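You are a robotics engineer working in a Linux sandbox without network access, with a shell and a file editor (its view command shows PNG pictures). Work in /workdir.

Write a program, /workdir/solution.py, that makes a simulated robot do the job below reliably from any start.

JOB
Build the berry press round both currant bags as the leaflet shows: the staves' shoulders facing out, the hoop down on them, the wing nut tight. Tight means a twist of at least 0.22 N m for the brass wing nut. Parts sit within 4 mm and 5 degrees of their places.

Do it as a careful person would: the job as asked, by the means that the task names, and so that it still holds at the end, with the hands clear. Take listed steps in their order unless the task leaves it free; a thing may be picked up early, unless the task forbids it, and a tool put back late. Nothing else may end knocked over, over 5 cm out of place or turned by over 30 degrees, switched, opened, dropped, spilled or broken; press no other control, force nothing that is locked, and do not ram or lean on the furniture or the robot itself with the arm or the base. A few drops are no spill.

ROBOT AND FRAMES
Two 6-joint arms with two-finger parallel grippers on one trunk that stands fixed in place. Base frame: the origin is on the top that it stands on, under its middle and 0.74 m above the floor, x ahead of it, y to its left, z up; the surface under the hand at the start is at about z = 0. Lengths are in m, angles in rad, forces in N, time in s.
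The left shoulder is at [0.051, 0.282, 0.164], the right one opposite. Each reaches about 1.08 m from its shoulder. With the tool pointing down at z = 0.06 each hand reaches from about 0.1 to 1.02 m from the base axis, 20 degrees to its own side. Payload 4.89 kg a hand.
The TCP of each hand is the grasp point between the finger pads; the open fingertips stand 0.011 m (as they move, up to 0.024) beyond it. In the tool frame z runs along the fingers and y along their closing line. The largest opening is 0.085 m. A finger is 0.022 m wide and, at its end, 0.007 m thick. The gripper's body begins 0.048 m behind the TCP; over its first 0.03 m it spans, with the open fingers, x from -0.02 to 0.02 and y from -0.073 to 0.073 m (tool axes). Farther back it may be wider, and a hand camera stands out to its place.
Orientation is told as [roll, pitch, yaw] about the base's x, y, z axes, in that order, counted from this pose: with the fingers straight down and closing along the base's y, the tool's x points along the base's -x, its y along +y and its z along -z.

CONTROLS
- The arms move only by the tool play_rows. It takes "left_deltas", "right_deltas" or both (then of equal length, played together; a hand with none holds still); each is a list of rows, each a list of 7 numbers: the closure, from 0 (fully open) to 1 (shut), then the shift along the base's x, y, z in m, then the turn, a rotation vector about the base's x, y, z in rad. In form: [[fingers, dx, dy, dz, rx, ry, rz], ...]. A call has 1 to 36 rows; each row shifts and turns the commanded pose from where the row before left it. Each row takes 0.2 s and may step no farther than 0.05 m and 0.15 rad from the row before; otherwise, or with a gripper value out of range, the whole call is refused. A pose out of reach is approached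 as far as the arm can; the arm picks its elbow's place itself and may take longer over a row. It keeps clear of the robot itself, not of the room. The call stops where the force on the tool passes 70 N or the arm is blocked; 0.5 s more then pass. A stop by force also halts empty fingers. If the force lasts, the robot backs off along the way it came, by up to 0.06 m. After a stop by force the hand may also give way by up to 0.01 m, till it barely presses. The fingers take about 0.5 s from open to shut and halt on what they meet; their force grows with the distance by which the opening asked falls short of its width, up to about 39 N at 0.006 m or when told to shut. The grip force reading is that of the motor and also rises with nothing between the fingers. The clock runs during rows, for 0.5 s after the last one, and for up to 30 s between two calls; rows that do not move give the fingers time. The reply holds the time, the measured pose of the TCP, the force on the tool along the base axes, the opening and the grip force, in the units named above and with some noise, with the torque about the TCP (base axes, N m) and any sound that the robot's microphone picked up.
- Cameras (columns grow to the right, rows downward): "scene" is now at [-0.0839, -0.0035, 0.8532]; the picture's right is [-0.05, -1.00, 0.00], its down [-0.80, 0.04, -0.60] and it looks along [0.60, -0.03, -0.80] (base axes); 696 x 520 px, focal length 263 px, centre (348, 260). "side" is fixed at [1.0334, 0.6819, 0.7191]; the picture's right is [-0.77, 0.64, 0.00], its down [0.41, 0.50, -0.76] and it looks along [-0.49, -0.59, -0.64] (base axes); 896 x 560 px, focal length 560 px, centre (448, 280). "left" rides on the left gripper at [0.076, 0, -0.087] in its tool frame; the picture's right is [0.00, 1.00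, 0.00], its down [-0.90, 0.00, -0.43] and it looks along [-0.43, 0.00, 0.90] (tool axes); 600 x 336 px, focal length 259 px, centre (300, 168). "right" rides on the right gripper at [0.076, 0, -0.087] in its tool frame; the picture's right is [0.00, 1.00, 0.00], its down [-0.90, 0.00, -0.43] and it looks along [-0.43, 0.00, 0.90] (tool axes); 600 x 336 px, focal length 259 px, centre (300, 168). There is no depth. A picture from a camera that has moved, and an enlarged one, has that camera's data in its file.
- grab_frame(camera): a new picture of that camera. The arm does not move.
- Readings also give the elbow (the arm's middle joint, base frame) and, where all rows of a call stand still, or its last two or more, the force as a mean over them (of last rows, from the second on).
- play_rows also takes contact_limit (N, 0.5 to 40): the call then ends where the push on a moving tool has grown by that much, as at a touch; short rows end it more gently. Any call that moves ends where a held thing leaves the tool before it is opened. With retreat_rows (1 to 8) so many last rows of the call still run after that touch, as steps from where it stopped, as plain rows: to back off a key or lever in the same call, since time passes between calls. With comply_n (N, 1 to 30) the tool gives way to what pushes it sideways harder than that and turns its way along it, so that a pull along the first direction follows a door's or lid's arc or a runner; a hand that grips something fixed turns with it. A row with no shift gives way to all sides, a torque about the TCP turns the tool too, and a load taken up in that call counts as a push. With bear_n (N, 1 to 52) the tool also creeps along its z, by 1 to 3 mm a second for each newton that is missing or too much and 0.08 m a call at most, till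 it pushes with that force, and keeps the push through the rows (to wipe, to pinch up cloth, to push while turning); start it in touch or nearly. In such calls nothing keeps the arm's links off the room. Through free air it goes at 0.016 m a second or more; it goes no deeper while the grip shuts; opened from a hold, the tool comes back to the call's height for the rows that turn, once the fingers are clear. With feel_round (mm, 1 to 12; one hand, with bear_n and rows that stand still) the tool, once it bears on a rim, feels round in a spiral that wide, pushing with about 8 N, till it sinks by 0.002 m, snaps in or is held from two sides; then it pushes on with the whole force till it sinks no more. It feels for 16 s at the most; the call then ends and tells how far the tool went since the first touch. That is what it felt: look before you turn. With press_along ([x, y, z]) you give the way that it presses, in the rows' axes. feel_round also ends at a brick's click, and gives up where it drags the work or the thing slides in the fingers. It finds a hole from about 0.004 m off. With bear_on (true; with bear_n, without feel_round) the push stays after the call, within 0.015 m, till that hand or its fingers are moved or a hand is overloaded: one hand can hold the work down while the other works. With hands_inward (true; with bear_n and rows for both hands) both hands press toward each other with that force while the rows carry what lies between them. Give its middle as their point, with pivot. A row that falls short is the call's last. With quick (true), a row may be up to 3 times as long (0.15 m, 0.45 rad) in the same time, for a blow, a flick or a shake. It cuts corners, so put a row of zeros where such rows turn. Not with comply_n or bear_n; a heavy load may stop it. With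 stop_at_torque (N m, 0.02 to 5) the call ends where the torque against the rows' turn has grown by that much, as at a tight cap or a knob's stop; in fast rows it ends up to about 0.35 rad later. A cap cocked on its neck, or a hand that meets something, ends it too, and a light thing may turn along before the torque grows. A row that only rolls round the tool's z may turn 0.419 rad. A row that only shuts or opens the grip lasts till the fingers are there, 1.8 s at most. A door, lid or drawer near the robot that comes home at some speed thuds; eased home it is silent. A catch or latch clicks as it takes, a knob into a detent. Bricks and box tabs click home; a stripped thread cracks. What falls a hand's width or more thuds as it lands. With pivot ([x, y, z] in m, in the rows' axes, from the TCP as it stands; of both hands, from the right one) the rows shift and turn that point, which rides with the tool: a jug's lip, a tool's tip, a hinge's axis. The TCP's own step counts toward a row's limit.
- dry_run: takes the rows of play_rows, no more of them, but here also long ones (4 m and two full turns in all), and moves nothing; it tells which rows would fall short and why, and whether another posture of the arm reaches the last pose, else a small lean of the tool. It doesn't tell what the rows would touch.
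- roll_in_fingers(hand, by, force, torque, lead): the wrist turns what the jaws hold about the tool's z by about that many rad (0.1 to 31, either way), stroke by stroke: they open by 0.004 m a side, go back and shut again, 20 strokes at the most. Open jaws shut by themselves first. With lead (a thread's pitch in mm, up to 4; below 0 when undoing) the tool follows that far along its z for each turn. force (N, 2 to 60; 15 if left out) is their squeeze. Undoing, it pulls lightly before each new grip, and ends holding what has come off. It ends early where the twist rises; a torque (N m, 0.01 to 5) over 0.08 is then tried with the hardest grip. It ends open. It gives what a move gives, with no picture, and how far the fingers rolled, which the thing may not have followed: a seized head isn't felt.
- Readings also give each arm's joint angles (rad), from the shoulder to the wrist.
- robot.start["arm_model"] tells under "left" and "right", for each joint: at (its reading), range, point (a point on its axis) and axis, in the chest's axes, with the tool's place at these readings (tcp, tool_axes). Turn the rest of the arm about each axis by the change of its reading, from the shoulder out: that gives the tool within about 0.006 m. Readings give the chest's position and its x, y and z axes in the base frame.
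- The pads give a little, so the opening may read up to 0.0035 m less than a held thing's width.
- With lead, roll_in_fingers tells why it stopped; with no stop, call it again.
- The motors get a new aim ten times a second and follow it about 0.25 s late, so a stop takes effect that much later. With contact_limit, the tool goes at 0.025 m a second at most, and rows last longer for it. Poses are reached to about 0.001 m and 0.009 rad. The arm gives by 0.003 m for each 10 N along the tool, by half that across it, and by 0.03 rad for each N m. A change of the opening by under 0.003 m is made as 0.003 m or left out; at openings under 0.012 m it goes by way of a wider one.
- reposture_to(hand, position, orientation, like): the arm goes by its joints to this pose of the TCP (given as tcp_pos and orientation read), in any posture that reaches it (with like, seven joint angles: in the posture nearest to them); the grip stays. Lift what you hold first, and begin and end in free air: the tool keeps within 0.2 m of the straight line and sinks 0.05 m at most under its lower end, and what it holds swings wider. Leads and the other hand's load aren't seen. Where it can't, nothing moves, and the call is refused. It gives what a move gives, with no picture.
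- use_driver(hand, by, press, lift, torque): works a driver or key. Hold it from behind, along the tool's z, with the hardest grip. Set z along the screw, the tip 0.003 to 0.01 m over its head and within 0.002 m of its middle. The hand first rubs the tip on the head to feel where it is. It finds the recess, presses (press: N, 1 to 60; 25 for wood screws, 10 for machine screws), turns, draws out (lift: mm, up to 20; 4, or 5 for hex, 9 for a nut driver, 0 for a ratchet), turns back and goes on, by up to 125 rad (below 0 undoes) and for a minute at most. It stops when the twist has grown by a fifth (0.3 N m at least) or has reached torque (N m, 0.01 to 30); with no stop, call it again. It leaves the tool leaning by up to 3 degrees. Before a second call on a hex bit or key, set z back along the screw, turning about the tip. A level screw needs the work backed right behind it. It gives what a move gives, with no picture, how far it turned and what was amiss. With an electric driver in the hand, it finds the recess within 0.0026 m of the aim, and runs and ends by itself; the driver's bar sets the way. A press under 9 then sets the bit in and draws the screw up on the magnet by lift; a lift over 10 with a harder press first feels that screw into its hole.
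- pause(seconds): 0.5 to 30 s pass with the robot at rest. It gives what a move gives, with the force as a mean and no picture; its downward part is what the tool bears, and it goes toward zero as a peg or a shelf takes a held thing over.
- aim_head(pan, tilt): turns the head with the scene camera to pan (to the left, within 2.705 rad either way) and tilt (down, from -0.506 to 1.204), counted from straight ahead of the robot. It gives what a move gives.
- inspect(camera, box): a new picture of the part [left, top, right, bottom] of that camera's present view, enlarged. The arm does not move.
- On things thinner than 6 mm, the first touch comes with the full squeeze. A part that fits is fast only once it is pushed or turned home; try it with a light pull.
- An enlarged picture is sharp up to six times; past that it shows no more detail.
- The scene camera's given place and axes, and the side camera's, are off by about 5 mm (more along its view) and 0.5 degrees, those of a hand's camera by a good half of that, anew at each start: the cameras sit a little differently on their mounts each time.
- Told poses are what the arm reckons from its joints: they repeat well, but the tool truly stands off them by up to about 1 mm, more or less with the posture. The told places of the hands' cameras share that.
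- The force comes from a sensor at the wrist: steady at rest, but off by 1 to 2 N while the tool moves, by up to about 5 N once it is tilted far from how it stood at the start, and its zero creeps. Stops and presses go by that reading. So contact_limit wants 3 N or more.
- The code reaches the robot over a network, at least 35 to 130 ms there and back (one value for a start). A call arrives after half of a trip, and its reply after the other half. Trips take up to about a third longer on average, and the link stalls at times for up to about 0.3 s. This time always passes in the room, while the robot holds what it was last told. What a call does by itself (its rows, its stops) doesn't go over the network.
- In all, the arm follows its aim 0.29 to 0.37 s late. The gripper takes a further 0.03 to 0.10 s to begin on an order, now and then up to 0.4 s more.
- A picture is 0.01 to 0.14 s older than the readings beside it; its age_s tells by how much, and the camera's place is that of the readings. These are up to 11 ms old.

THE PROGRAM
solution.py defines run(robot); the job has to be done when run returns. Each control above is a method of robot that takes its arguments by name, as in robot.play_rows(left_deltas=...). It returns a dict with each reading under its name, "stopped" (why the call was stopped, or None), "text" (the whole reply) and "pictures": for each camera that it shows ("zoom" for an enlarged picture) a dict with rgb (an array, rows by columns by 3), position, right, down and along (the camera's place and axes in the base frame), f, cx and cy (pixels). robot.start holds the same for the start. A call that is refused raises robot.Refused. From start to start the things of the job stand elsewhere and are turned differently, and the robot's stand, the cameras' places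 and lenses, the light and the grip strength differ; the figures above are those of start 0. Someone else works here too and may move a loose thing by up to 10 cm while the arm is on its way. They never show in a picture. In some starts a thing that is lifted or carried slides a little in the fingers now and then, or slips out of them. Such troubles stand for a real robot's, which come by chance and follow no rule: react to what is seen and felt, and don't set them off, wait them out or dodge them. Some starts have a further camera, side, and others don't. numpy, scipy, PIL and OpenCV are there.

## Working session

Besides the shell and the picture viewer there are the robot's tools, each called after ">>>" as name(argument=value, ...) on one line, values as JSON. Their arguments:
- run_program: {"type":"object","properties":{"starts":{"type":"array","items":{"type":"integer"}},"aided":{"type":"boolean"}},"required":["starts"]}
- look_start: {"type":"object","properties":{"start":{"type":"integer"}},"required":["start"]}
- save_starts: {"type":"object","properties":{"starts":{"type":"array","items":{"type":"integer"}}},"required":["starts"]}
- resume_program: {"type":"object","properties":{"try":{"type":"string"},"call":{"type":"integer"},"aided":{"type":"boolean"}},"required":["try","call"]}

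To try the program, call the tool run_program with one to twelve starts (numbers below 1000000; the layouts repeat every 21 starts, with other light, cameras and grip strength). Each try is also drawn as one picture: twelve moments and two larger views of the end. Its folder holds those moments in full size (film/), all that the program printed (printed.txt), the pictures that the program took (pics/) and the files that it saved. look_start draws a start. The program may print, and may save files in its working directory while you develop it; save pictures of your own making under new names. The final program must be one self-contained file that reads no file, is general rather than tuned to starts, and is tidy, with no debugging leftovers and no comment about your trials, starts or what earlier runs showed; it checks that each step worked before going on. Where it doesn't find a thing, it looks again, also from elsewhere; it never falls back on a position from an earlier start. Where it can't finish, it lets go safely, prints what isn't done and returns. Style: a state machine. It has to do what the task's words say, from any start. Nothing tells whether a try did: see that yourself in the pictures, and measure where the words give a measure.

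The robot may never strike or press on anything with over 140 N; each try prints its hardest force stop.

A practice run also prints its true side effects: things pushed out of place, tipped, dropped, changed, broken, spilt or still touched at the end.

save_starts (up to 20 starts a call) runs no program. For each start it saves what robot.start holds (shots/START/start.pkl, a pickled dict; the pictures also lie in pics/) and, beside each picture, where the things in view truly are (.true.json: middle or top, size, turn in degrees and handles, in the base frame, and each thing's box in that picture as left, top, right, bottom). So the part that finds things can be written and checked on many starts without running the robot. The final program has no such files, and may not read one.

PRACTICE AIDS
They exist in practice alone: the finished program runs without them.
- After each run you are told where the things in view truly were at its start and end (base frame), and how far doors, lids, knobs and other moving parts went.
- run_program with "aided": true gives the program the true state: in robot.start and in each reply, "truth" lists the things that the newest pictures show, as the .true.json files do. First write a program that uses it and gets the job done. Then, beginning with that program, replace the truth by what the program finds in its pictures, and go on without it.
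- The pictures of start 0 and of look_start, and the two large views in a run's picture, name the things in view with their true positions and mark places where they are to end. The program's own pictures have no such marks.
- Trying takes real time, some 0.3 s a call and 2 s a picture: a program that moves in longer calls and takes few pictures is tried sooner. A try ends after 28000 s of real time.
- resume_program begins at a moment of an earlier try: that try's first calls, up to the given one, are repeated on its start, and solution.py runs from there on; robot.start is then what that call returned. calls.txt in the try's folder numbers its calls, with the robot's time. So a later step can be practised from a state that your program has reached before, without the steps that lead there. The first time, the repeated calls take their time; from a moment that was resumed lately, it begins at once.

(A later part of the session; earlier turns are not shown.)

```bash
cd /workdir && sed -n 300,600p src/70_job.py; cat dev/tail.py; cat dev/ck.py; cat dev/stocktest.py
```

```text
        shift, angle = apart(transfer.goal @ inverse(self.held), tool)
        if made_out and (shift > 2.5 * MM or angle > 2 * DEG):
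            grasp = Grasp(inverse(self.held), transfer.grasp.width)
            (made_out,), (transfer.place_slack,) = rated(arm, transfer.goal, [grasp], self.ground(BOLD), SLACKS[1:])
        if not made_out:
            raise Setback(f"the {part.kind.name} has slid in the fingers")
        within = inverse(self.base.frame) @ transfer.goal
        self.look_at_base()
        transfer.goal = self.base.frame @ within
        return self.lower

    def hand_over(self):
        """The other hand comes straight in and takes the part, and the first one draws back."""
        giver, taker, grasp = self.arm, self.arm.other, self.transfer.onward
        tool = self.part.frame @ grasp.frame
        gap = hand_gap(Grasp(inverse(self.held), self.transfer.grasp.width), grasp)
        note("  handover gap", gap / MM, giver.pose[:3, 2], tool[:3, 2])  # dev
        if gap < HANDS_APART - 5 * MM:
            raise Setback(f"the {self.part.kind.name} has slid in the fingers")
        taker.set_width(grasp.width + SLACKS[0])
        self.go(taker, tool @ DRAWN_BACK)
        taker.move(between(taker.pose, tool, 0.5), 0.1)
        show("meet", taker.close_view(self.part.shape, self.part.frame), [self.part])  # dev
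        met = taker.creep(tool, 5 * MM, 6) and apart(taker.pose, tool)[0] > 4 * MM
        taken = not met and taker.close_on(grasp)
        note("  taken", met, apart(taker.pose, tool)[0] / MM, (taker.width - grasp.width) / MM, taker.force, giver.width / MM)  # dev
        leaving, width = (giver, self.transfer.grasp.width) if taken else (taker, grasp.width)
        if taken:
            self.arm, self.held = taker, inverse(taker.pose) @ self.part.frame
            self.transfer = self.way_back = Transfer(grasp, 0, self.way_back.goal, SLACKS[0], 0)
        leaving.set_width(width + SLACKS[0])
        leaving.creep(leaving.pose @ DRAWN_BACK, 5 * MM, 8)
        if not taken:
            raise Setback(f"the {taker.name} hand did not get the {self.part.kind.name}")
        return self.put_aside

    def sink(self, seat):
        """Goes straight down, touch by touch, while the part still sinks. Gives the tool's height over `seat`."""
        arm = self.arm
        for limit in (6, 8, 10):
            before = arm.pose[2, 3]
            stopped = arm.creep(shifted(arm.pose, UP * (seat - 4 * MM - before)), 1.2 * MM, limit)
            self.check_grip()
            if not stopped or arm.pose[2, 3] - seat < 2 * MM or before - arm.pose[2, 3] < 0.5 * MM:
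                break
        return arm.pose[2, 3] - seat

    def holding(self):
        return self.held is not None and self.arm.width > THINNEST

    def check_grip(self):
        if not self.holding():
            raise Setback(f"the {self.part.kind.name} slipped out of the fingers")

    def lower(self):
        """Lowers the part by touch. Where it lands on a rim, it tries a ring of spots round its aim."""
        arm, part, transfer = self.arm, self.part, self.transfer
        way = ONTO_TABLE if transfer.slot is None else WAYS[part.kind.name]
        tool = transfer.goal @ inverse(self.held)
        arm.move(shifted(self.raised(arm, tool, way.entry), way.aside * transfer.goal[:3, 1]), 0.05)
        arm.creep(shifted(tool, way.entry * UP), 5 * MM, 8)
        gap = self.sink(tool[2, 3])
        note("  lowered", (arm.pose - tool)[:3, 3] / MM, arm.force, arm.torque, bool(arm.reply["stopped"]))  # dev
        for feeler in FEELERS if transfer.tries else ():
            if gap > way.caught:
                arm.move(shifted(arm.pose, 3 * MM * UP), 0.05)
                arm.move(shifted(tool, feeler + (gap + 3 * MM) * UP), 0.05)
                gap = self.sink(tool[2, 3])
                note("  felt", (arm.pose - tool)[:3, 3] / MM, arm.force, arm.torque)  # dev
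        if gap <= way.caught:
            return self.start_thread if way is WAYS["nut"] else self.release
        transfer.tries += 1
        if transfer.tries > 1:
            raise Setback(f"the {part.kind.name} does not go down")
        self.rise()
        return self.bring

    def rise(self):
        """Goes straight up till the hand and its load are clear."""
        arm = self.arm
        if arm.creep(self.raised(arm, arm.pose, 0.01), 5 * MM, 15):
            raise Setback("the hand caught on its way up")

    def release(self):
        arm, part, transfer = self.arm, self.part, self.transfer
        part.frame = pose([*(arm.pose @ self.held)[:2, 3], transfer.goal[2, 3]], transfer.goal[:3, :3])
        part.placings += transfer.slot is not None
        part.parked = transfer.slot is None and transfer is not self.way_back
        self.held = None
        arm.set_width(transfer.grasp.width + transfer.place_slack)
        if arm.creep(shifted(arm.pose, APPROACH * way_out(arm.pose)), 5 * MM, 8):
            raise Setback("the hand caught on its way up")
        return self.check

    def check(self):
        """Looks from two places whether the part stays where it was put."""
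        arm = self.arm
        views = [self.look_at_part()]
        asides = [shifted(arm.pose, way * 0.04 * arm.pose[:3, 1]) for way in (1, -1, 0)]
        arm.move(self.raised(arm, arm.pose))
        any(self.try_to_go(arm, self.raised(arm, aside, 0.03)) for aside in asides)
        if self.transfer.slot is not None:
            self.look_at_base()
        views.append(self.look_at_part())
        self.confirm(views, 5 * MM)
        show("put", views[-1], [self.part], self.parts())  # dev
        kind = self.part.kind
        if self.accept(self.part) and kind.count > 1 and not self.open_slots(kind.name):
            return self.review
        return self.carry_on

    def review(self):
        """Looks whether a step's later parts have left the earlier ones in their places."""
        self.audit()
        return self.carry_on

    def carry_on(self):
        if self.leaflet_aside:
            self.leaflet_aside = 0.0
            return self.make_room
        return self.choose

    # ------------------------------------------------------------ the wing nut

    def start_thread(self):
        """Turns the nut on the thread's first turn, then pulls lightly to feel that the thread has it."""
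        checkpoint(self, "nut")  # dev
        arm = self.arm
        arm.roll_to(-STROKE, 0.25, bear_n=4)
        self.check_grip()
        seated = arm.pose
        arm.creep(shifted(seated, 5 * MM * UP), 0.5 * MM, 7)
        self.check_grip()
        if apart(arm.pose, seated)[0] < 2.5 * MM:
            self.forget(self.part)
            self.built["nut", 0] = self.part
            return self.wind_back
        self.transfer.tries += 1
        if self.transfer.tries > 3:
            raise Setback("the nut does not take the thread")
        self.rise()
        return self.bring

    def on_hub(self):
        """The tool's pose on two flats of the nut's hub, clear of its wings, that leaves the longest stroke."""
        arm, square = self.arm, self.part.frame @ FITTING["nut"][0].frame
        rolls = wrap(roll_of(arm.side, square) + HUB_FLATS)
        return rolled(arm.side, square[:3, 3], -UP, rolls[rolls < STROKE].max())

    def leave_nut(self):
        arm = self.arm
        self.part.frame, self.held = arm.pose @ self.held, None
        arm.set_width(0.046)
        arm.move(shifted(arm.pose, 0.04 * UP))

    def wind_back(self):
        """Lets go of the nut and passes back over its wings."""
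        self.leave_nut()
        self.arm.roll_to(roll_of(self.arm.side, self.on_hub()), 0.4)
        return self.take_nut

    def return_to_nut(self):
        self.part = self.built["nut", 0]
        self.clear_away(self.arm)
        self.go(self.arm, shifted(self.on_hub(), 0.04 * UP))
        self.arm.set_width(0.046)
        return self.take_nut

    def take_nut(self):
        arm, nut = self.arm, self.part
        views = [self.look_at_part()]
        nut.frame = max((slide(views, NUT, nut.frame @ pose(axes=rot_z(angle * DEG)), square_grid(3 * MM, MM), 0.8 * MM)
                         for angle in range(-90, 90, 3)), key=first)[1]
        self.confirm(views, 2 * MM)
        show("nut", views[0], [nut], self.parts())  # dev
        tool = self.on_hub()
        arm.move(shifted(tool, 0.04 * UP), 0.05)
        self.idle_twist = arm.torque[2]
        if arm.creep(tool, 5 * MM, 8):
            raise Setback("the fingers met the nut")
        if not arm.close_on(FITTING["nut"][0]):
            raise Setback("the fingers did not close on the nut's hub")
        self.held = inverse(arm.pose) @ nut.frame
        return self.turn_nut

    def over_seat(self):
        return (self.arm.pose @ self.held)[2, 3] - PLACES["nut"][0][2, 3]

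    def turn_nut(self):
        """One stroke, slower near the seat, till the nut is snug."""
        arm = self.arm
        self.strokes += 1
        if self.strokes > MOST_STROKES:
            raise Stuck("the nut does not come tight")
        for _ in range(3):
            stopped = arm.roll_to(-STROKE, 0.165 if self.over_seat() < 3.5 * MM else 0.35, bear_n=3, stop_at_torque=SNUG)
            note("  stroke", self.strokes, (arm.pose @ self.held)[:3, 3] / MM, arm.roll, arm.force, arm.torque, arm.width / MM, bool(stopped))  # dev
            if stopped and self.over_seat() < 4 * MM:
                checkpoint(self, "tight")  # dev
                return self.tighten
            if arm.roll < 0.1 - STROKE:
                break
        return self.wind_back

    def tighten(self):
        """Turns the nut in short steps till it resists twice in a row with well over the torque asked for.

        It does not linger, since a held twist can work the parts under the nut out of their places.
        """
        arm, twists = self.arm, [0.0]
        for _ in range(12):
            if arm.roll < 0.03 - STROKE:
                break
            arm.roll_to(max(arm.roll - 0.1, -STROKE), 0.11)
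            twists = [twists[-1], arm.torque[2] - self.idle_twist]
            note("  twist", arm.roll, twists[-1], self.over_seat() / MM, arm.width / MM, arm.reply["clock"])  # dev
            if min(twists) > SNUG and np.mean(twists) > TIGHT:
                return self.inspect
            if max(twists) < 0.06:
                return self.turn_nut
        return self.wind_back

    def inspect(self):
        """Lets go of the tight nut and looks whether the plate and the blocks have kept their places."""
        self.leave_nut()
        self.tight = True
        views = self.work_views()
        for (name, slot), part in self.built.items():
            if name in ("hoop", "board", "block", "plate"):
                score, part.frame = follow_part(views, part, self.parts(), 2.5 * MM, RESTING)
                note("  final", name, slot, score, self.misfit(part, slot)[0] / MM, self.misfit(part, slot)[1] / DEG, level=0)  # dev
                if score > FOUND and not self.sits(part, slot, ALLOWED):
                    self.trouble = Stuck(f"the {name} has left its place under the nut")
        show("final", views[-1], list(self.built.values()))  # dev
        return self.tidy

    # ------------------------------------------------------------ after a setback, and at the end

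    def recover(self):
        """Puts down what the hand holds, or frees the empty hand, so that the job can look round again."""
        arm = self.arm
        if self.part is not None:
            self.part.failed_grasps.append(self.transfer.grasp)
        if self.holding() and self.part in self.loose:
            self.refuges += 1
            return self.put_aside if self.refuges < 4 else self.let_go
        if self.held is not None:
            self.forget(self.part)
            self.held = None
        if arm.squeeze > 10:
            arm.set_width(arm.width + 8 * MM)
        if arm.pose[2, 3] < 0.3:
            arm.creep(self.raised(arm, arm.pose, 0.04), 5 * MM, 15)
        return self.tidy if self.trouble or self.tight else self.make_room

    def put_aside(self):
        """Takes the part in the hand to a free spot on the table, or else back to where it was."""
        arm, part = self.arm, self.part
        self.clear_away(arm)
        self.rise()
        part.frame = arm.pose @ self.held
        grasp = Grasp(inverse(self.held), self.transfer.grasp.width)
        spot = self.refuges != 2 and set_down(arm, part, [grasp], IN_HAND, self.things(but=part))
        self.transfer = spot or self.way_back
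        return self.bring

    def let_go(self):
        """Sets the part down on whatever is under it."""
        arm = self.arm
        arm.creep(shifted(arm.pose, UP * (0.02 - arm.pose[2, 3])), 4 * MM, 5)
        self.forget(self.part)
        self.held = None
        return self.recover

    def tidy(self):
        """Takes the hands away and slides the leaflet back to where it stood."""
        self.stand_by()
        self.find_leaflet()
        self.slide_leaflet(self.leaflet_home)
        return self.report

    def report(self):
        undone = [f"fitting the {name}" for name in KINDS if self.open_slots(name)] + ["tightening the nut"] * (not self.tight)
        if undone or self.trouble:
            print(f"Not done: {', '.join(undone) or 'the last check'} ({self.trouble}).")
        else:
            print("The press is built and its nut is tight.")


def run(robot):
    job, state = start(robot)  # dev
    job.run(state)  # dev
    job = Job(robot)  # final
    job.run(job.begin)  # final


# ---- dev helpers
import os, pickle, time, json, signal, traceback
def _dog(*a): raise SystemExit('watchdog')
np.set_printoptions(precision=2, suppress=True, linewidth=200)
CALLS, SHOWN, T0 = [0], [0], time.time()
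def _fmt(v):
    if isinstance(v, (float, np.floating)): return f"{v:.3g}" if abs(v) < 100 else f"{v:.1f}"
    if isinstance(v, np.ndarray): return "[" + " ".join(_fmt(float(round(x, 3 if np.abs(v).max() < 0.8 else 1))) for x in v.ravel()) + "]"
    return str(v)
def note(*a, level=1):
    line = " ".join(_fmt(v) for v in a)
    with open("log.txt", "a") as f: f.write(f"{CALLS[0]:4d} {time.time() - T0:5.0f} {line}\n")
    if level == 0: print(line)
def show(name, view, things, others=()):
    im = view.rgb.copy(); its = items(things); occl = its + items([o for o in others if o not in things])
    for shape, frame in its:
        e = Edges(view, shape, frame, [o for o in occl if o[1] is not frame and o[0] is not BASE and o[0] is not RACK and o[0] is not TRAY])
        if len(e.own):
            for u, v in view.project(carry(frame, e.own)): cv2.circle(im, (int(u * 16), int(v * 16)), 10, (0, 255, 0), -1, cv2.LINE_AA, 4)
    cv2.imwrite(f"o{CALLS[0]:04d}_{name}.jpg", im[..., ::-1])
class Counting:
    def __init__(self, robot): self._r = robot
    def __getattr__(self, name):
        v = getattr(self._r, name)
        if not callable(v) or isinstance(v, type): return v
        def call(*a, **k):
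            CALLS[0] += 1
            signal.alarm(0)
            r = v(*a, **k)
            signal.alarm(400)
            if CALLS[0] > 2200 or time.time() - T0 > 5400: raise SystemExit("watchdog: too long")
            return r
        return call
_NAMES = {id(globals()[n]): n for n in "BASE RACK TRAY LEAFLET BEHIND".split()}
class _P(pickle.Pickler):
    def persistent_id(self, o):
        if isinstance(o, type) and o.__module__ == Job.__module__ and globals().get(o.__name__) is o: return ("global", o.__name__)
        if isinstance(o, Kind): return ("kind", o.name)
        if isinstance(o, Shape):
            if id(o) in _NAMES: return ("global", _NAMES[id(o)])
            for k in KINDS.values():
                if k.shape is o: return ("shape", k.name)
        if isinstance(o, Counting): return ("robot", "")
def checkpoint(job, tag=""):
    for t in job.things() + job.parts(): t._drawn_at, t._patches = None, {}
    with open(f"ck{CALLS[0]:04d}{tag}.pkl", "wb") as f: _P(f).dump(job.__dict__)
    note("checkpoint", tag, len(job.built))
def start(robot):
    proxy = Counting(robot); signal.signal(signal.SIGALRM, _dog)
    if robot.start.get("clock", 1) == 0:
        job = Job(proxy); return job, job.begin
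    here = "_" + os.path.basename(os.getcwd()).split("_")[1] + "/"
    path, state = next(line for line in open("/workdir/dev/resume.txt") if here in line).split()[:2]
    class U(pickle.Unpickler):
        def persistent_load(self, p):
            return {"kind": lambda: KINDS[p[1]], "shape": lambda: KINDS[p[1]].shape, "global": lambda: globals()[p[1]], "robot": lambda: proxy}[p[0]]()
        def find_class(self, m, n):
            return globals()[n] if n in ("Arm", "Thing", "Part", "Shape", "Solid", "Transfer", "Grasp", "View") else super().find_class(m, n)
    job = Job.__new__(Job); job.__dict__.update(U(open(path, "rb")).load())
    CALLS[0] = int(os.path.basename(path)[2:6])
    if os.path.exists("/workdir/dev/exp.py"): exec(open("/workdir/dev/exp.py").read(), globals())
    return job, getattr(job, state) if hasattr(job, state) else (lambda: globals()[state](job))
import sys
src=open('/workdir/solution.py').read()
exec(compile(src,'solution.py','exec'))
def load_ck(path):
    class U(pickle.Unpickler):
        def persistent_load(self, p):
            return {"kind": lambda: KINDS[p[1]], "shape": lambda: KINDS[p[1]].shape, "global": lambda: globals()[p[1]], "robot": lambda: None}[p[0]]()
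    job = Job.__new__(Job); job.__dict__.update(U(open(path, "rb")).load()); return job
def note(*a,level=1): print(" ".join(_fmt(v) for v in a))
import glob, re
def run_views(d):
    """call number -> View (with mount and hand), from a run folder"""
    rows={}; last=0; ats={}
    for l in open(d+'/log.txt'):
        m=re.match(r'\s*(\d+)\s+\d+     (left|right) \d+ .* w ([\d.]+)',l)
        if m: rows[int(m[1])]=(m[2],float(m[3])); ats[int(m[1])]=np.array(re.search(r'at \[([^\]]*)\]',l)[1].split(),float)*MM
        last=int(l.split()[0])
    pics=sorted((f for f in glob.glob(d+'/pics/*.json') if not os.path.basename(f).startswith('000')),key=lambda f:int(os.path.basename(f).split('_')[0]))
    first=min(rows); calls=[c for c in range(first,last+1) if c not in rows]
    job=load_ck(sorted(glob.glob(d+'/ck*.pkl'))[0])
    table=dict(zip(calls,pics[1:] if first>1 else pics))
    def get(c):
        f=table[c]; p=json.load(open(f)); p={k:np.array(v) if isinstance(v,list) else v for k,v in p.items()}
        p['rgb']=cv2.imread(f[:-4]+'png')[...,::-1]
        name,w=rows[max(r for r in rows if r<c)]
        v=View(p,getattr(job,name).mount)
        tool=v.told@inverse(pose(LENS,np.column_stack([Y_AXIS,np.cross(SIGHT,Y_AXIS),SIGHT])))
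        if int(os.path.basename(d.rstrip('/'))[:3])>=36:
            sh=ats[max(r for r in rows if r<c)]-tool[:3,3]; tool=shifted(tool,sh); v.told=shifted(v.told,sh); v.camera=v.told@getattr(job,name).mount
        v.hand=[(fingers(round(w)),tool)]; v.tool=tool
        return v
    return get
_l=open('/workdir/dev/lib.py').read(); exec(_l[_l.index('def overlay'):])
sys.path.insert(0,'/workdir/dev')
from mont import mont
def survey_before(d,c):
    """the wide views of the last survey of one arm that ends at or before call c"""
    get=run_views(d); moves={int(l.split()[0]) for l in open(d+'/log.txt') if re.match(r'\s*\d+\s+\d+     (left|right) \d+ ',l)}
    views=[]; k=c; side=None
    rows={int(l.split()[0]):l.split()[2] for l in open(d+'/log.txt') if re.match(r'\s*\d+\s+\d+     (left|right) \d+ ',l)}
    while k>4 and len(views)<5 and c-k<48:
        if not any(j in moves for j in range(k-3,k+1)) and k-4 in moves:
            if side and rows[k-4]!=side: break
            side=rows[k-4]; t=[get(j) for j in range(k-3,k+1)]; v=t[0]
            v.rgb=np.vstack([np.hstack([t[0].rgb,t[1].rgb]),np.hstack([t[2].rgb,t[3].rgb])]); v.size=np.array(v.rgb.shape[1::-1]); views.insert(0,v); k-=4
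        else:
            if views and k not in moves: break
            k-=1
    return side,views
"""usage: stocktest.py RUN_startS CALL : redo take_stock from the checkpoint before the survey ending at CALL"""
exec(open('/workdir/dev/ck.py').read())
import time
def note(*a,level=1):
    if a[0].strip() not in ('again',): print(" ".join(_fmt(v) for v in a))
ims=[]
def show(name,view,things,others=()):
    im=view.rgb.copy(); its=items(t for t in things if isinstance(t,Part))
    for shape,frame in its:
        e=Edges(view,shape,frame,[o for o in its if o[1] is not frame])
        for u,v in view.project(carry(frame,e.own)): cv2.circle(im,(int(u*16),int(v*16)),10,(0,255,0),-1,cv2.LINE_AA,4)
    ims.append(im)
d='/workdir/runs/'+sys.argv[1]
for c in map(int,sys.argv[2:]):
    side,views=survey_before(d,c)
    ck=[b for b in sorted(glob.glob(d+'/ck*.pkl')) if int(os.path.basename(b)[2:6])<c]
    j=load_ck(ck[-1]); nxt=[b for b in sorted(glob.glob(d+'/ck*.pkl')) if int(os.path.basename(b)[2:6])>=c]
    before={id(p):p.frame for p in j.loose}
    t=time.time(); j.take_stock(getattr(j,side),views); print(c,side,len(views),'t',round(time.time()-t,1))
    for p in j.loose:
        if id(p) not in before or apart(before[id(p)],p.frame)[0]>3*MM or apart(before[id(p)],p.frame)[1]>.1:
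            note('   new',p.kind.name,p.middle,'x',p.frame[:3,0],'z',p.frame[:3,2],'low',carry(p.frame,p.shape.corners)[:,2].min()/MM)
mont(ims)
```

```bash
cd /workdir && cat dev/lg.sh && dev/lg.sh 037_start65 600 1130 | cut -c1-170 | head -190; ls runs/037_start65/*.jpg | awk -F/ '{print $3}' | tr '\n' ' '
```

```text
#!/bin/sh
# usage: lg.sh run from to [all]
f=$(ls -d /workdir/runs/$1*/log.txt | head -1)
if [ -n "$4" ]; then awk -v a=$2 -v b=$3 '$1>=a && $1<=b' $f | cut -c1-230; else grep -v "^ *[0-9]* *[0-9]*     " $f | grep -v checkpoint | awk -v a=$2 -v b=$3 '$1>=a && $1<=b' | cut -c1-190; fi
 605   778   base 0.64 [-0.365 0.262 -0.531] 0.0602
 605   778   audit hoop 0 0.572 1.26 0.699 True
 605   778   audit board 0 0.36 3.18 1.02 False
 605   778   audit board 1 0.325 2.36 0.131 False
 605   783   again nut 0.614
 605   783   again board 0.768
 605   783   again block 0.696
 605   783   again block 0.688
 605   792   reconsider nut 0.614 0.612 0.112
 605   794   reconsider board 0.603 0.374 170.5
 605   794 stock left missing {}
 605   796 == board 1 left [0.623 0.506 0.02] merit 0.437 16 3 give 0 t 1110.6
 608   804   seen 0.854 newest 0.854 [-1.9 -1.2 -0.3] 0.604 tilt 9.44 z 0.375
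 611   806   seen 0.886 newest 0.847 [0.4 -0 -1.1] 0.17 tilt 9.3 z -0.72
 614   808   gripped 0 34.9 [-0.1 0.2 -0.1]
 617   814   in hand 0.824 0.783 [-0.8 -0.4 -1] [-1.2 0.5 0.3] 14
 618   815   base 0.611 [0.013 0.151 -0.434] -0.0992
 621   822   lowered [-0.117 -0.449 0.062] [0.6 -1.1 0.3] [0.1 0.13 -0.04] True
 627   827   base 0.62 [0.156 0.278 -0.548] 0.0205
 628   828   seen 0.848 newest 0.812 [-0.159 0.376 -0.622] 0.426 tilt 0.426 z 99.1
 628   828   misfit 0.992 0.427
 628   840 == board None left [0.641 0.105 0.015] merit 0.338 16 10 give 0 t 1174.7
 631   846   seen 0.389 newest 0.389 [1.1 -0.1 0] 0.615 tilt 139.1 z -1.51
 631   846 !! Setback the board is not where it was
 633   848 leaflet 0.771 [0.273 0.003] 1.39
 659   862   base 0.647 [-0.242 -0.47 -0.022] 0.00176
 665   867   base 0.632 [0.21 0.09 -0.691] 0.0488
 665   867   audit board 0 0.347 2.1 1.1 False
 665   867   audit board 1 0.638 1.52 0.572 True
 665   871   again nut 0.587
 665   871   again block 0.675
 665   871   again block 0.648
 665   881   reconsider nut 0.587 0.587 0.113
 665   881 stock left missing {}
 665   892 == board None left [0.647 0.104 0.013] merit 0.377 16 10 give 0 t 1226.8
 668   900   seen 0.878 newest 0.878 [-0.9 0.6 -0.2] 0.341 tilt 143.2 z 0.319
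 671   902   seen 0.885 newest 0.822 [0 -0.2 -0.8] 0.27 tilt 143.0 z -0.383
 675   905   gripped -14.6 33.3 [0.2 0.1 16]
 678   910   in hand 0.195 0.247 [-11.1 0.8 -1.2] [0.3 -29.1 0.3] 11.9
 681   913   lowered [0.3 0.4 12.4] [0 0.1 0.7] [0 0 0.01] True
 687   917   seen 0.173 newest 0.162 [0.9 -1.1 0.2] 2.1 tilt 143.4 z 8.08
 687   917 !! Setback the board is not where it was
 689   919 leaflet 0.783 [0.273 0.003] 1.47
 715   933   base 0.652 [-0.27 -0.11 -0.006] -0.0134
 721   938   base 0.649 [-0.003 -0.053 -0.684] 0.0444
 721   938   audit board 0 0.341 3.07 1 False
 721   938   audit board 1 0.665 1.69 0.618 True
 721   941   again nut 0.608
 721   941   again block 0.714
 721   941   again block 0.651
 721   950   reconsider nut 0.608 0.608 180.0
 721   951   reconsider board 0.479 0.479 0
 721   951 stock left missing {}
 721   955 == board None left [0.549 0.358 0.041] merit 1.14 16 16 give 0 t 1316.9
 724   963   seen 0.492 newest 0.492 [0.777 -0.148 0.015] 0.891 tilt 97.5 z 12.3
 727   965   seen 0.451 newest 0.395 [0.262 -0.34 0.696] 0.86 tilt 97.7 z 13.1
 727   965 !! Setback the board does not lie as it seemed
 729   967 leaflet 0.779 [0.273 0.003] 1.4
 755   982   base 0.643 [0.059 -0.268 0.062] -0.137
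 761   988   base 0.659 [-0.223 0.451 -0.648] 0.107
 761   988   audit board 0 0.37 2.03 0.965 False
 761   988   audit board 1 0.699 1.37 0.59 True
 761   991   again nut 0.623
 761   991   again block 0.719
 761   992   again block 0.646
 761   992   again board 0.474
 761   994   reconsider nut 0.623 0.623 179.9
 761   996   reconsider board 0.474 0.475 0.199
 761   996 stock left missing {}
 761   999 == board None left [0.549 0.357 0.041] merit 1.14 16 16 give 0 t 1381.4
 764  1004   seen 0.443 newest 0.443 [-1.4 1.2 0] 0.535 tilt 91.8 z 12.1
 767  1006   seen 0.543 newest 0.656 [-0.152 0.043 -0.1] 0.392 tilt 91.4 z 12
 770  1008   gripped -0.1 34.6 [-0.3 -0.2 0.5]
 773  1014   in hand 0.64 0.589 [-0.617 -0.164 -0.436] [-1.2 0.3 0.9] 11.9
 773  1014   handover gap 18.9 [0.55 -0.478 -0.685] [-0.557 0.428 -0.712]
 779  1022   taken None 0.449 0.3 [-1.8 -2.7 2.8] 11.9
 785  1052   in hand 0.47 0.413 [-0.741 -0.258 -0.158] [0.248 0.284 -0.061] 14
 788  1056   lowered [-0.285 -0.114 0.382] [-1.2 0.5 1.4] [-0.08 -0.18 0] True
 794  1059   seen 0.466 newest 0.452 [-0.482 -0.104 -0.721] 0.336 tilt 0.32 z -0.859
 794  1061 == board 0 right [0.569 -0.476 0.013] merit 0.413 16 3 give 0 t 1474.3
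 797  1065   seen 0.47 newest 0.47 [0.391 0.717 -0.024] 0.115 tilt 0.292 z -0.869
 800  1067   seen 0.51 newest 0.524 [0.027 -0.062 0.156] 0.205 tilt 0.254 z -0.702
 803  1069   gripped 0 34.7 [-0.7 1.1 1.2]
 806  1076   in hand 0.515 0.449 [0.761 -0.096 0.232] [1.5 -0.1 0.7] 14
 807  1077   base 0.632 [0.381 -0.753 -0.082] -0.0111
 810  1082   lowered [-2.7 0.4 95.1] [-1.3 -1.2 3] [0.05 -0.21 -0.11] True
 813  1086   in hand 0.573 0.549 [-0.075 0.056 0.019] [0.178 -0.357 0.619] 14
 814  1087   base 0.654 [0.143 0.182 -0.23] -0.0678
 817  1092   lowered [-3.3 -0.3 94.2] [-1.8 -0.8 2.2] [0 -0.23 -0.13] True
 821  1099   felt [2.3 -0.1 94.5] [-0.6 -0.7 2.7] [0.03 -0.11 -0.07]
 825  1105   felt [1.3 1.4 94.5] [-1.4 -1.3 3.1] [0 -0.16 -0.1]
 829  1110   felt [-1 2.4 94.6] [-0.9 -1.1 2.4] [0 -0.12 -0.09]
 833  1117   felt [-1.9 -1.1 94.4] [-1.5 -1.1 2.4] [0.02 -0.15 -0.1]
 837  1123   felt [-1 -1.6 94.7] [-1.1 -0.8 3.3] [0.04 -0.22 -0.12]
 841  1129   felt [1.4 -1.6 94.6] [-0.8 -1 3] [0.07 -0.15 -0.09]
 841  1129 !! Setback the board does not go down
 844  1197   in hand 0.408 0.363 [-0.12 0.214 0.158] [0.787 -0.239 0.03] 14
 848  1202   lowered [0.6 -0.8 2] [-0.2 0.9 0.8] [-0.12 -0.15 -0.07] True
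 854  1205   seen 0.47 newest 0.407 [-0.432 -0.022 0.195] 0.51 tilt 0.325 z -0.537
 854  1207 == board 0 right [0.57 -0.476 0.013] merit 0.392 16 3 give 0 t 1610.2
 857  1211   seen 0.435 newest 0.435 [-0.6 -1.1 -0] 0.398 tilt 0.629 z -0.697
 860  1213   seen 0.498 newest 0.523 [0.393 0.064 0.343] 0.309 tilt 0.925 z -0.5
 863  1216   gripped 0 34.8 [-1.9 -0.6 3.3]
 866  1222   in hand 0.57 0.564 [-0.494 0.049 -0.094] [0.589 -0.109 0.658] 14
 867  1223   base 0.691 [0.8 -0.6 0.3] 0.149
 870  1227   lowered [-3 -0.1 96.5] [-1.6 1.3 0.6] [-0.25 -0.21 0.14] True
 873  1230   in hand 0.597 0.549 [0 0 1] [0.673 -0.031 0.622] 14
 874  1231   base 0.644 [-0.046 -0.195 -0.035] -0.246
 877  1236   lowered [-3 0.4 96.2] [-1.3 1.5 1.4] [-0.2 -0.2 0.1] True
 881  1242   felt [2.1 0.1 96.1] [-0.9 1 1.8] [-0.12 -0.17 0.08]
 885  1247   felt [1 2.1 96.2] [-0.9 1.6 2.3] [-0.2 -0.21 0.1]
 889  1253   felt [-0.9 2.3 96.1] [-0.9 1.8 2.3] [-0.24 -0.16 0.08]
 893  1258   felt [-1.7 -0.1 96] [-1.4 2 1] [-0.23 -0.17 0.11]
 897  1265   felt [-1.3 -1.9 96.2] [-0.8 2 1.9] [-0.28 -0.17 0.08]
 901  1270   felt [0.6 -1.6 95.4] [-1.3 2 1.5] [-0.2 -0.19 0.11]
 901  1270 !! Setback the board does not go down
 904  1292   in hand 0.468 0.416 [0.039 0.013 -0.771] [0.181 0.093 -0.347] 14
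 907  1296   lowered [0.36 0.471 -0.355] [-1.5 -1 2.9] [0.11 -0.36 -0.13] True
 913  1300   seen 0.473 newest 0.429 [-0.23 0.018 -0.178] 0.284 tilt 0.205 z 7.65
 913  1301 == board 0 right [0.555 -0.326 0.022] merit 0.351 16 3 give 0 t 1724.0
 916  1306   seen 0.437 newest 0.437 [-0.476 0.323 -0.07] 0.216 tilt 0.354 z 7.52
 919  1308   seen 0.42 newest 0.367 [0.647 -0.251 -0.637] 0.218 tilt 0.456 z 6.84
 922  1310   gripped 0 34.4 [-1.6 0.4 1.5]
 925  1317   in hand 0.528 0.396 [-0.466 -0.263 -0.443] [-0.9 -0.5 0.8] 14
 926  1318   base 0.672 [-0.8 0.3 0.2] 0.286
 930  1325   lowered [-2.9 0.2 95.3] [-1.1 0.2 2.2] [0.01 -0.28 -0.07] True
 933  1328   in hand 0.526 0.447 [-0.005 0.175 -0.235] [0.648 -0.102 -0.353] 14
 934  1329   base 0.671 [-0.225 -0.08 -0.03] -0.103
 937  1334   lowered [-2.7 0.4 95.7] [-2.1 -0.4 3] [-0.04 -0.26 -0.07] True
 941  1340   felt [1.7 -0.2 95.9] [-1.7 -0.6 2.2] [0.03 -0.24 -0.07]
 945  1346   felt [0.7 2 95.7] [-1.1 -0.3 2.5] [-0.02 -0.16 -0.03]
 949  1352   felt [-0.9 1.8 95.7] [-1 -0.5 1.5] [0.03 -0.13 -0.03]
 953  1358   felt [-2.5 0.1 95.6] [-1.3 -0.4 2.1] [0.02 -0.19 -0.04]
 957  1364   felt [-1 -2 95.7] [-1.8 -0.6 1.8] [0.07 -0.24 -0.06]
 961  1370   felt [1 -1.6 95.7] [-1.1 -0.8 1.9] [0.05 -0.15 -0.05]
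 961  1370 !! Setback the board does not go down
 964  1439   in hand 0.426 0.325 [-0.325 0.099 0.293] [0.9 0 -1] 14
 967  1443   lowered [-0.055 0.265 0.446] [-1.8 0.7 1.2] [-0.08 -0.35 -0.03] True
 973  1447   seen 0.424 newest 0.409 [0.157 -0.075 -0.302] 0.591 tilt 0.688 z 6.37
 973  1448 == board 0 right [0.555 -0.326 0.021] merit 0.182 16 3 give 0 t 1855.2
 976  1451   seen 0.43 newest 0.43 [-1.8 -0.1 -0] 0.301 tilt 0.936 z 6.26
 979  1453   seen 0.45 newest 0.459 [0.698 -0.01 0.239] 0.399 tilt 1.3 z 6.36
 982  1456   gripped 0 35.2 [-1.4 0.3 2.5]
 985  1463   in hand 0.559 0.54 [0.008 0.092 -0.233] [0.165 -0.159 0.562] 14
 986  1463   base 0.743 [0.8 0 0.4] -0.00361
 989  1468   lowered [-3 0.4 96.1] [-1.4 1.1 1.2] [-0.12 -0.21 0.04] True
 992  1471   in hand 0.604 0.556 [-0.121 -0.17 -0.072] [0.195 -0.092 0.263] 14
 993  1472   base 0.73 [0.01 0.159 0.254] -0.135
 996  1477   lowered [-2.9 0.2 95.8] [-1.5 0.3 1.2] [-0.01 -0.23 0.05] True
1000  1483   felt [2.2 -0.1 96] [-1 0.8 1.3] [-0.05 -0.22 0.06]
1004  1489   felt [0.9 2.3 95.9] [-1.3 0.2 1] [-0.02 -0.2 0.04]
1008  1495   felt [-1.4 1.3 95.5] [-1 2 1.5] [-0.22 -0.16 0.05]
1012  1501   felt [-1.3 0.5 95.9] [-1.1 0.4 2.9] [0.01 -0.22 0.04]
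1016  1507   felt [-1.4 -1.5 95.8] [-1.1 0.8 1.6] [-0.04 -0.17 0.05]
1020  1513   felt [1.2 -1.9 95.8] [-1.9 1.2 1.4] [-0.19 -0.24 0.06]
1020  1513 !! Setback the board does not go down
1023  1536   in hand 0.485 0.449 [0.418 0.588 -0.295] [0.9 -0.1 -0.9] 14
1026  1540   lowered [-0.137 -0.539 0.255] [-1.9 -0.1 2.4] [0.04 -0.38 -0.02] True
1032  1545   seen 0.497 newest 0.475 [-0.671 -0.159 -0.18] 0.674 tilt 0.315 z -0.314
1032  1546 == board 0 right [0.569 -0.477 0.014] merit 0.413 16 3 give 0 t 1963.6
1035  1552   seen 0.453 newest 0.453 [0.306 0.275 -0.068] 0.177 tilt 0.309 z -0.422
1038  1554   seen 0.435 newest 0.389 [-0.379 0.13 -0.168] 0.207 tilt 0.456 z -0.751
1041  1557   gripped 0 34.5 [-1.2 -0.7 2.8]
1044  1564   in hand 0.505 0.396 [-0.046 -0.569 -0.075] [-0.599 -0.122 0.643] 14
1045  1565   base 0.73 [0.332 0.168 0.527] 0.0824
1048  1569   lowered [-3.1 0.5 96.1] [-1.3 1.3 1] [-0.12 -0.17 0.07] True
1051  1573   in hand 0.512 0.383 [-0.3 -0.1 -0.8] [-0.8 0.4 0] 14
1052  1574   base 0.721 [0.056 0.027 0.545] 0.0526
1055  1579   lowered [-3.1 0.6 96.7] [-1.5 1.6 0.1] [-0.24 -0.21 0.1] True
1059  1585   felt [2.1 0.9 96.6] [-0.7 0.9 1.1] [-0.06 -0.14 0.05]
1063  1592   felt [0.7 1.3 96.6] [-1.1 1.6 1.2] [-0.16 -0.17 0.09]
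1067  1598   felt [-1 2.4 96.8] [-1 1.9 0.4] [-0.23 -0.15 0.07]
1071  1604   felt [-2 0.2 96.8] [-0.6 1.9 1.4] [-0.21 -0.15 0.07]
1075  1611   felt [-0.9 -1.2 97] [-1.1 1.5 1] [-0.14 -0.18 0.08]
1079  1618   felt [1.1 -0.8 97] [-0.5 1.2 0.4] [-0.19 -0.12 0.05]
1079  1618 !! Setback the board does not go down
1082  1643   in hand 0.403 0.306 [-0.152 0.351 -0.195] [0.1 0.178 -0.603] 14
1086  1648   lowered [0.8 0.4 2.8] [-1.7 -0.5 2.8] [0.09 -0.36 -0.07] True
1092  1652   seen 0.431 newest 0.445 [-0.8 0.6 -0.3] 1.06 tilt 0.53 z -0.682
1092  1654 == board 0 right [0.57 -0.475 0.014] merit 0.196 16 3 give 0 t 2080.9
1095  1656   seen 0.468 newest 0.468 [0.236 0.083 -0.028] 0.199 tilt 0.616 z -0.787
1098  1658   seen 0.435 newest 0.371 [-0.394 0.052 -0.068] 0.14 tilt 0.713 z -0.905
1101  1660   gripped 0 35 [-1.5 -1.1 3]
1104  1667   in hand 0.526 0.482 [-0.8 -0.2 -0.4] [-1.1 0.7 0.4] 14
1105  1668   base 0.766 [-0.111 -0.123 0.558] -0.0223
1109  1674   lowered [-3.1 0.6 96.6] [-0.7 0.7 0.9] [-0.1 -0.12 0.05] True
1112  1678   in hand 0.517 0.423 [-0.142 -0.082 -0.29] [0.428 -0.365 -0.495] 14
1113  1679   base 0.736 [0.063 -0.071 0.777] 0.0196
1116  1683   lowered [-3.2 0.3 96.5] [-0.9 1.6 0.8] [-0.21 -0.13 0.07] True
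1120  1692   felt [1.7 0.5 96.8] [-0.3 1.9 1] [-0.21 -0.07 0.02]
o0053_stock.jpg o0091_stock.jpg o0098_approach.jpg o0105_held.jpg o0106_base.jpg o0115_base.jpg o0116_put.jpg o0122_approach.jpg o0129_held.jpg o0130_base.jpg o0139_base.jpg o0140_put.jpg o0147_review.jpg o0153_approach.jpg o0159_held.jpg o0160_base.jpg o0169_base.jpg o0170_put.jpg o0176_approach.jpg o0183_held.jpg o0184_base.jpg o0193_base.jpg o0194_put.jpg o0200_approach.jpg o0206_held.jpg o0207_base.jpg o0217_base.jpg o0218_put.jpg o0224_approach.jpg o0230_held.jpg o0231_base.jpg o0240_base.jpg o0241_put.jpg o0247_approach.jpg o0253_held.jpg o0254_base.jpg o0263_base.jpg o0264_put.jpg o0270_approach.jpg o0277_held.jpg o0278_base.jpg o0287_base.jpg o0288_put.jpg o0294_approach.jpg o0300_held.jpg o0301_base.jpg o0310_base.jpg o0311_put.jpg o0317_approach.jpg o0323_held.jpg o0332_put.jpg o0338_approach.jpg o0344_held.jpg o0353_put.jpg o0359_approach.jpg o0365_held.jpg o0366_base.jpg o0375_base.jpg o0376_put.jpg o0382_lost.jpg o0416_review.jpg o0416_stock.jpg o0422_approach.jpg o0429_held.jpg o0438_put.jpg o0444_approach.jpg o0450_held.jpg o0459_put.jpg o0465_approach.jpg o0471_held.jpg o0472_base.jpg o0481_base.jpg o0482_put.jpg o0488_approach.jpg o0494_held.jpg o0503_put.jpg o0509_approach.jpg o0516_held.jpg o0517_base.jpg o0526_base.jpg o0527_put.jpg o0534_review.jpg o0541_approach.jpg o0547_held.jpg o0548_base.jpg o0557_base.jpg o0558_put.jpg o0565_approach.jpg o0605_review.jpg o0605_stock.jpg o0611_approach.jpg o0617_held.jpg o0618_base.jpg o0627_base.jpg o0628_put.jpg o0631_lost.jpg o0665_review.jpg o0665_stock.jpg o0671_approach.jpg o0678_held.jpg o0687_lost.jpg o0721_review.jpg o0721_stock.jpg o0727_doubt.jpg o0761_review.jpg o0761_stock.jpg o0767_approach.jpg o0773_held.jpg o0777_meet.jpg o0785_held.jpg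 o0794_put.jpg o0800_approach.jpg o0806_held.jpg o0807_base.jpg o0813_held.jpg o0814_base.jpg o0844_held.jpg o0854_put.jpg o0860_approach.jpg o0866_held.jpg o0867_base.jpg o0873_held.jpg o0874_base.jpg o0904_held.jpg o0913_put.jpg o0919_approach.jpg o0925_held.jpg o0926_base.jpg o0933_held.jpg o0934_base.jpg o0964_held.jpg o0973_put.jpg o0979_approach.jpg o0985_held.jpg o0986_base.jpg o0992_held.jpg o0993_base.jpg o1023_held.jpg o1032_put.jpg o1038_approach.jpg o1044_held.jpg o1045_base.jpg o1051_held.jpg o1052_base.jpg o1082_held.jpg o1092_put.jpg o1098_approach.jpg o1104_held.jpg o1105_base.jpg o1112_held.jpg o1113_base.jpg o1143_held.jpg o1152_put.jpg o1158_approach.jpg o1197_review.jpg o1197_stock.jpg o1203_approach.jpg o1209_held.jpg o1210_base.jpg o1219_base.jpg o1220_put.jpg o1227_review.jpg o1234_approach.jpg o1241_held.jpg o1242_base.jpg o1251_base.jpg o1252_put.jpg o1258_approach.jpg o1264_held.jpg o1265_base.jpg o1274_base.jpg o1275_put.jpg o1282_review.jpg o1289_approach.jpg o1295_held.jpg o1296_base.jpg o1306_base.jpg o1307_put.jpg o1314_approach.jpg o1320_held.jpg o1321_base.jpg o1327_held.jpg o1328_base.jpg o1338_nut.jpg o1346_nut.jpg o1354_nut.jpg o1362_nut.jpg o1370_nut.jpg o1378_nut.jpg o1386_nut.jpg o1401_final.jpg 
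```

```bash
cd /workdir && R=runs/037_start65; python dev/m.py 3 $R/o0665_stock.jpg $R/o0671_approach.jpg $R/o0678_held.jpg $R/o0727_doubt.jpg $R/o0767_approach.jpg $R/o0794_put.jpg; cat dev/m.py; cat dev/mont.py
```

```text
import sys; sys.path.insert(0,'/workdir/dev')
from mont import *
import os
mont([Image.open(p).resize((600,336)) for p in sys.argv[2:]],'/tmp/a.png',int(sys.argv[1]),labels=[p[5:] for p in sys.argv[2:]])
from PIL import Image, ImageDraw
import numpy as np
def mont(ims,path='/tmp/a.png',cols=3,scale=1.0,labels=None):
    ims=[Image.fromarray(np.ascontiguousarray(i)) if isinstance(i,np.ndarray) else i for i in ims]
    w=int(max(i.size[0] for i in ims)*scale); h=int(max(i.size[1] for i in ims)*scale)
    rows=-(-len(ims)//cols)
    W=Image.new('RGB',(w*min(cols,len(ims)),h*rows))
    for k,i in enumerate(ims):
        i=i.resize((int(i.size[0]*scale),int(i.size[1]*scale)),Image.LANCZOS)
        if labels: ImageDraw.Draw(i).text((3,3),str(labels[k]),fill='yellow')
        W.paste(i,((k%cols)*w,(k//cols)*h))
    W.save(path)
```

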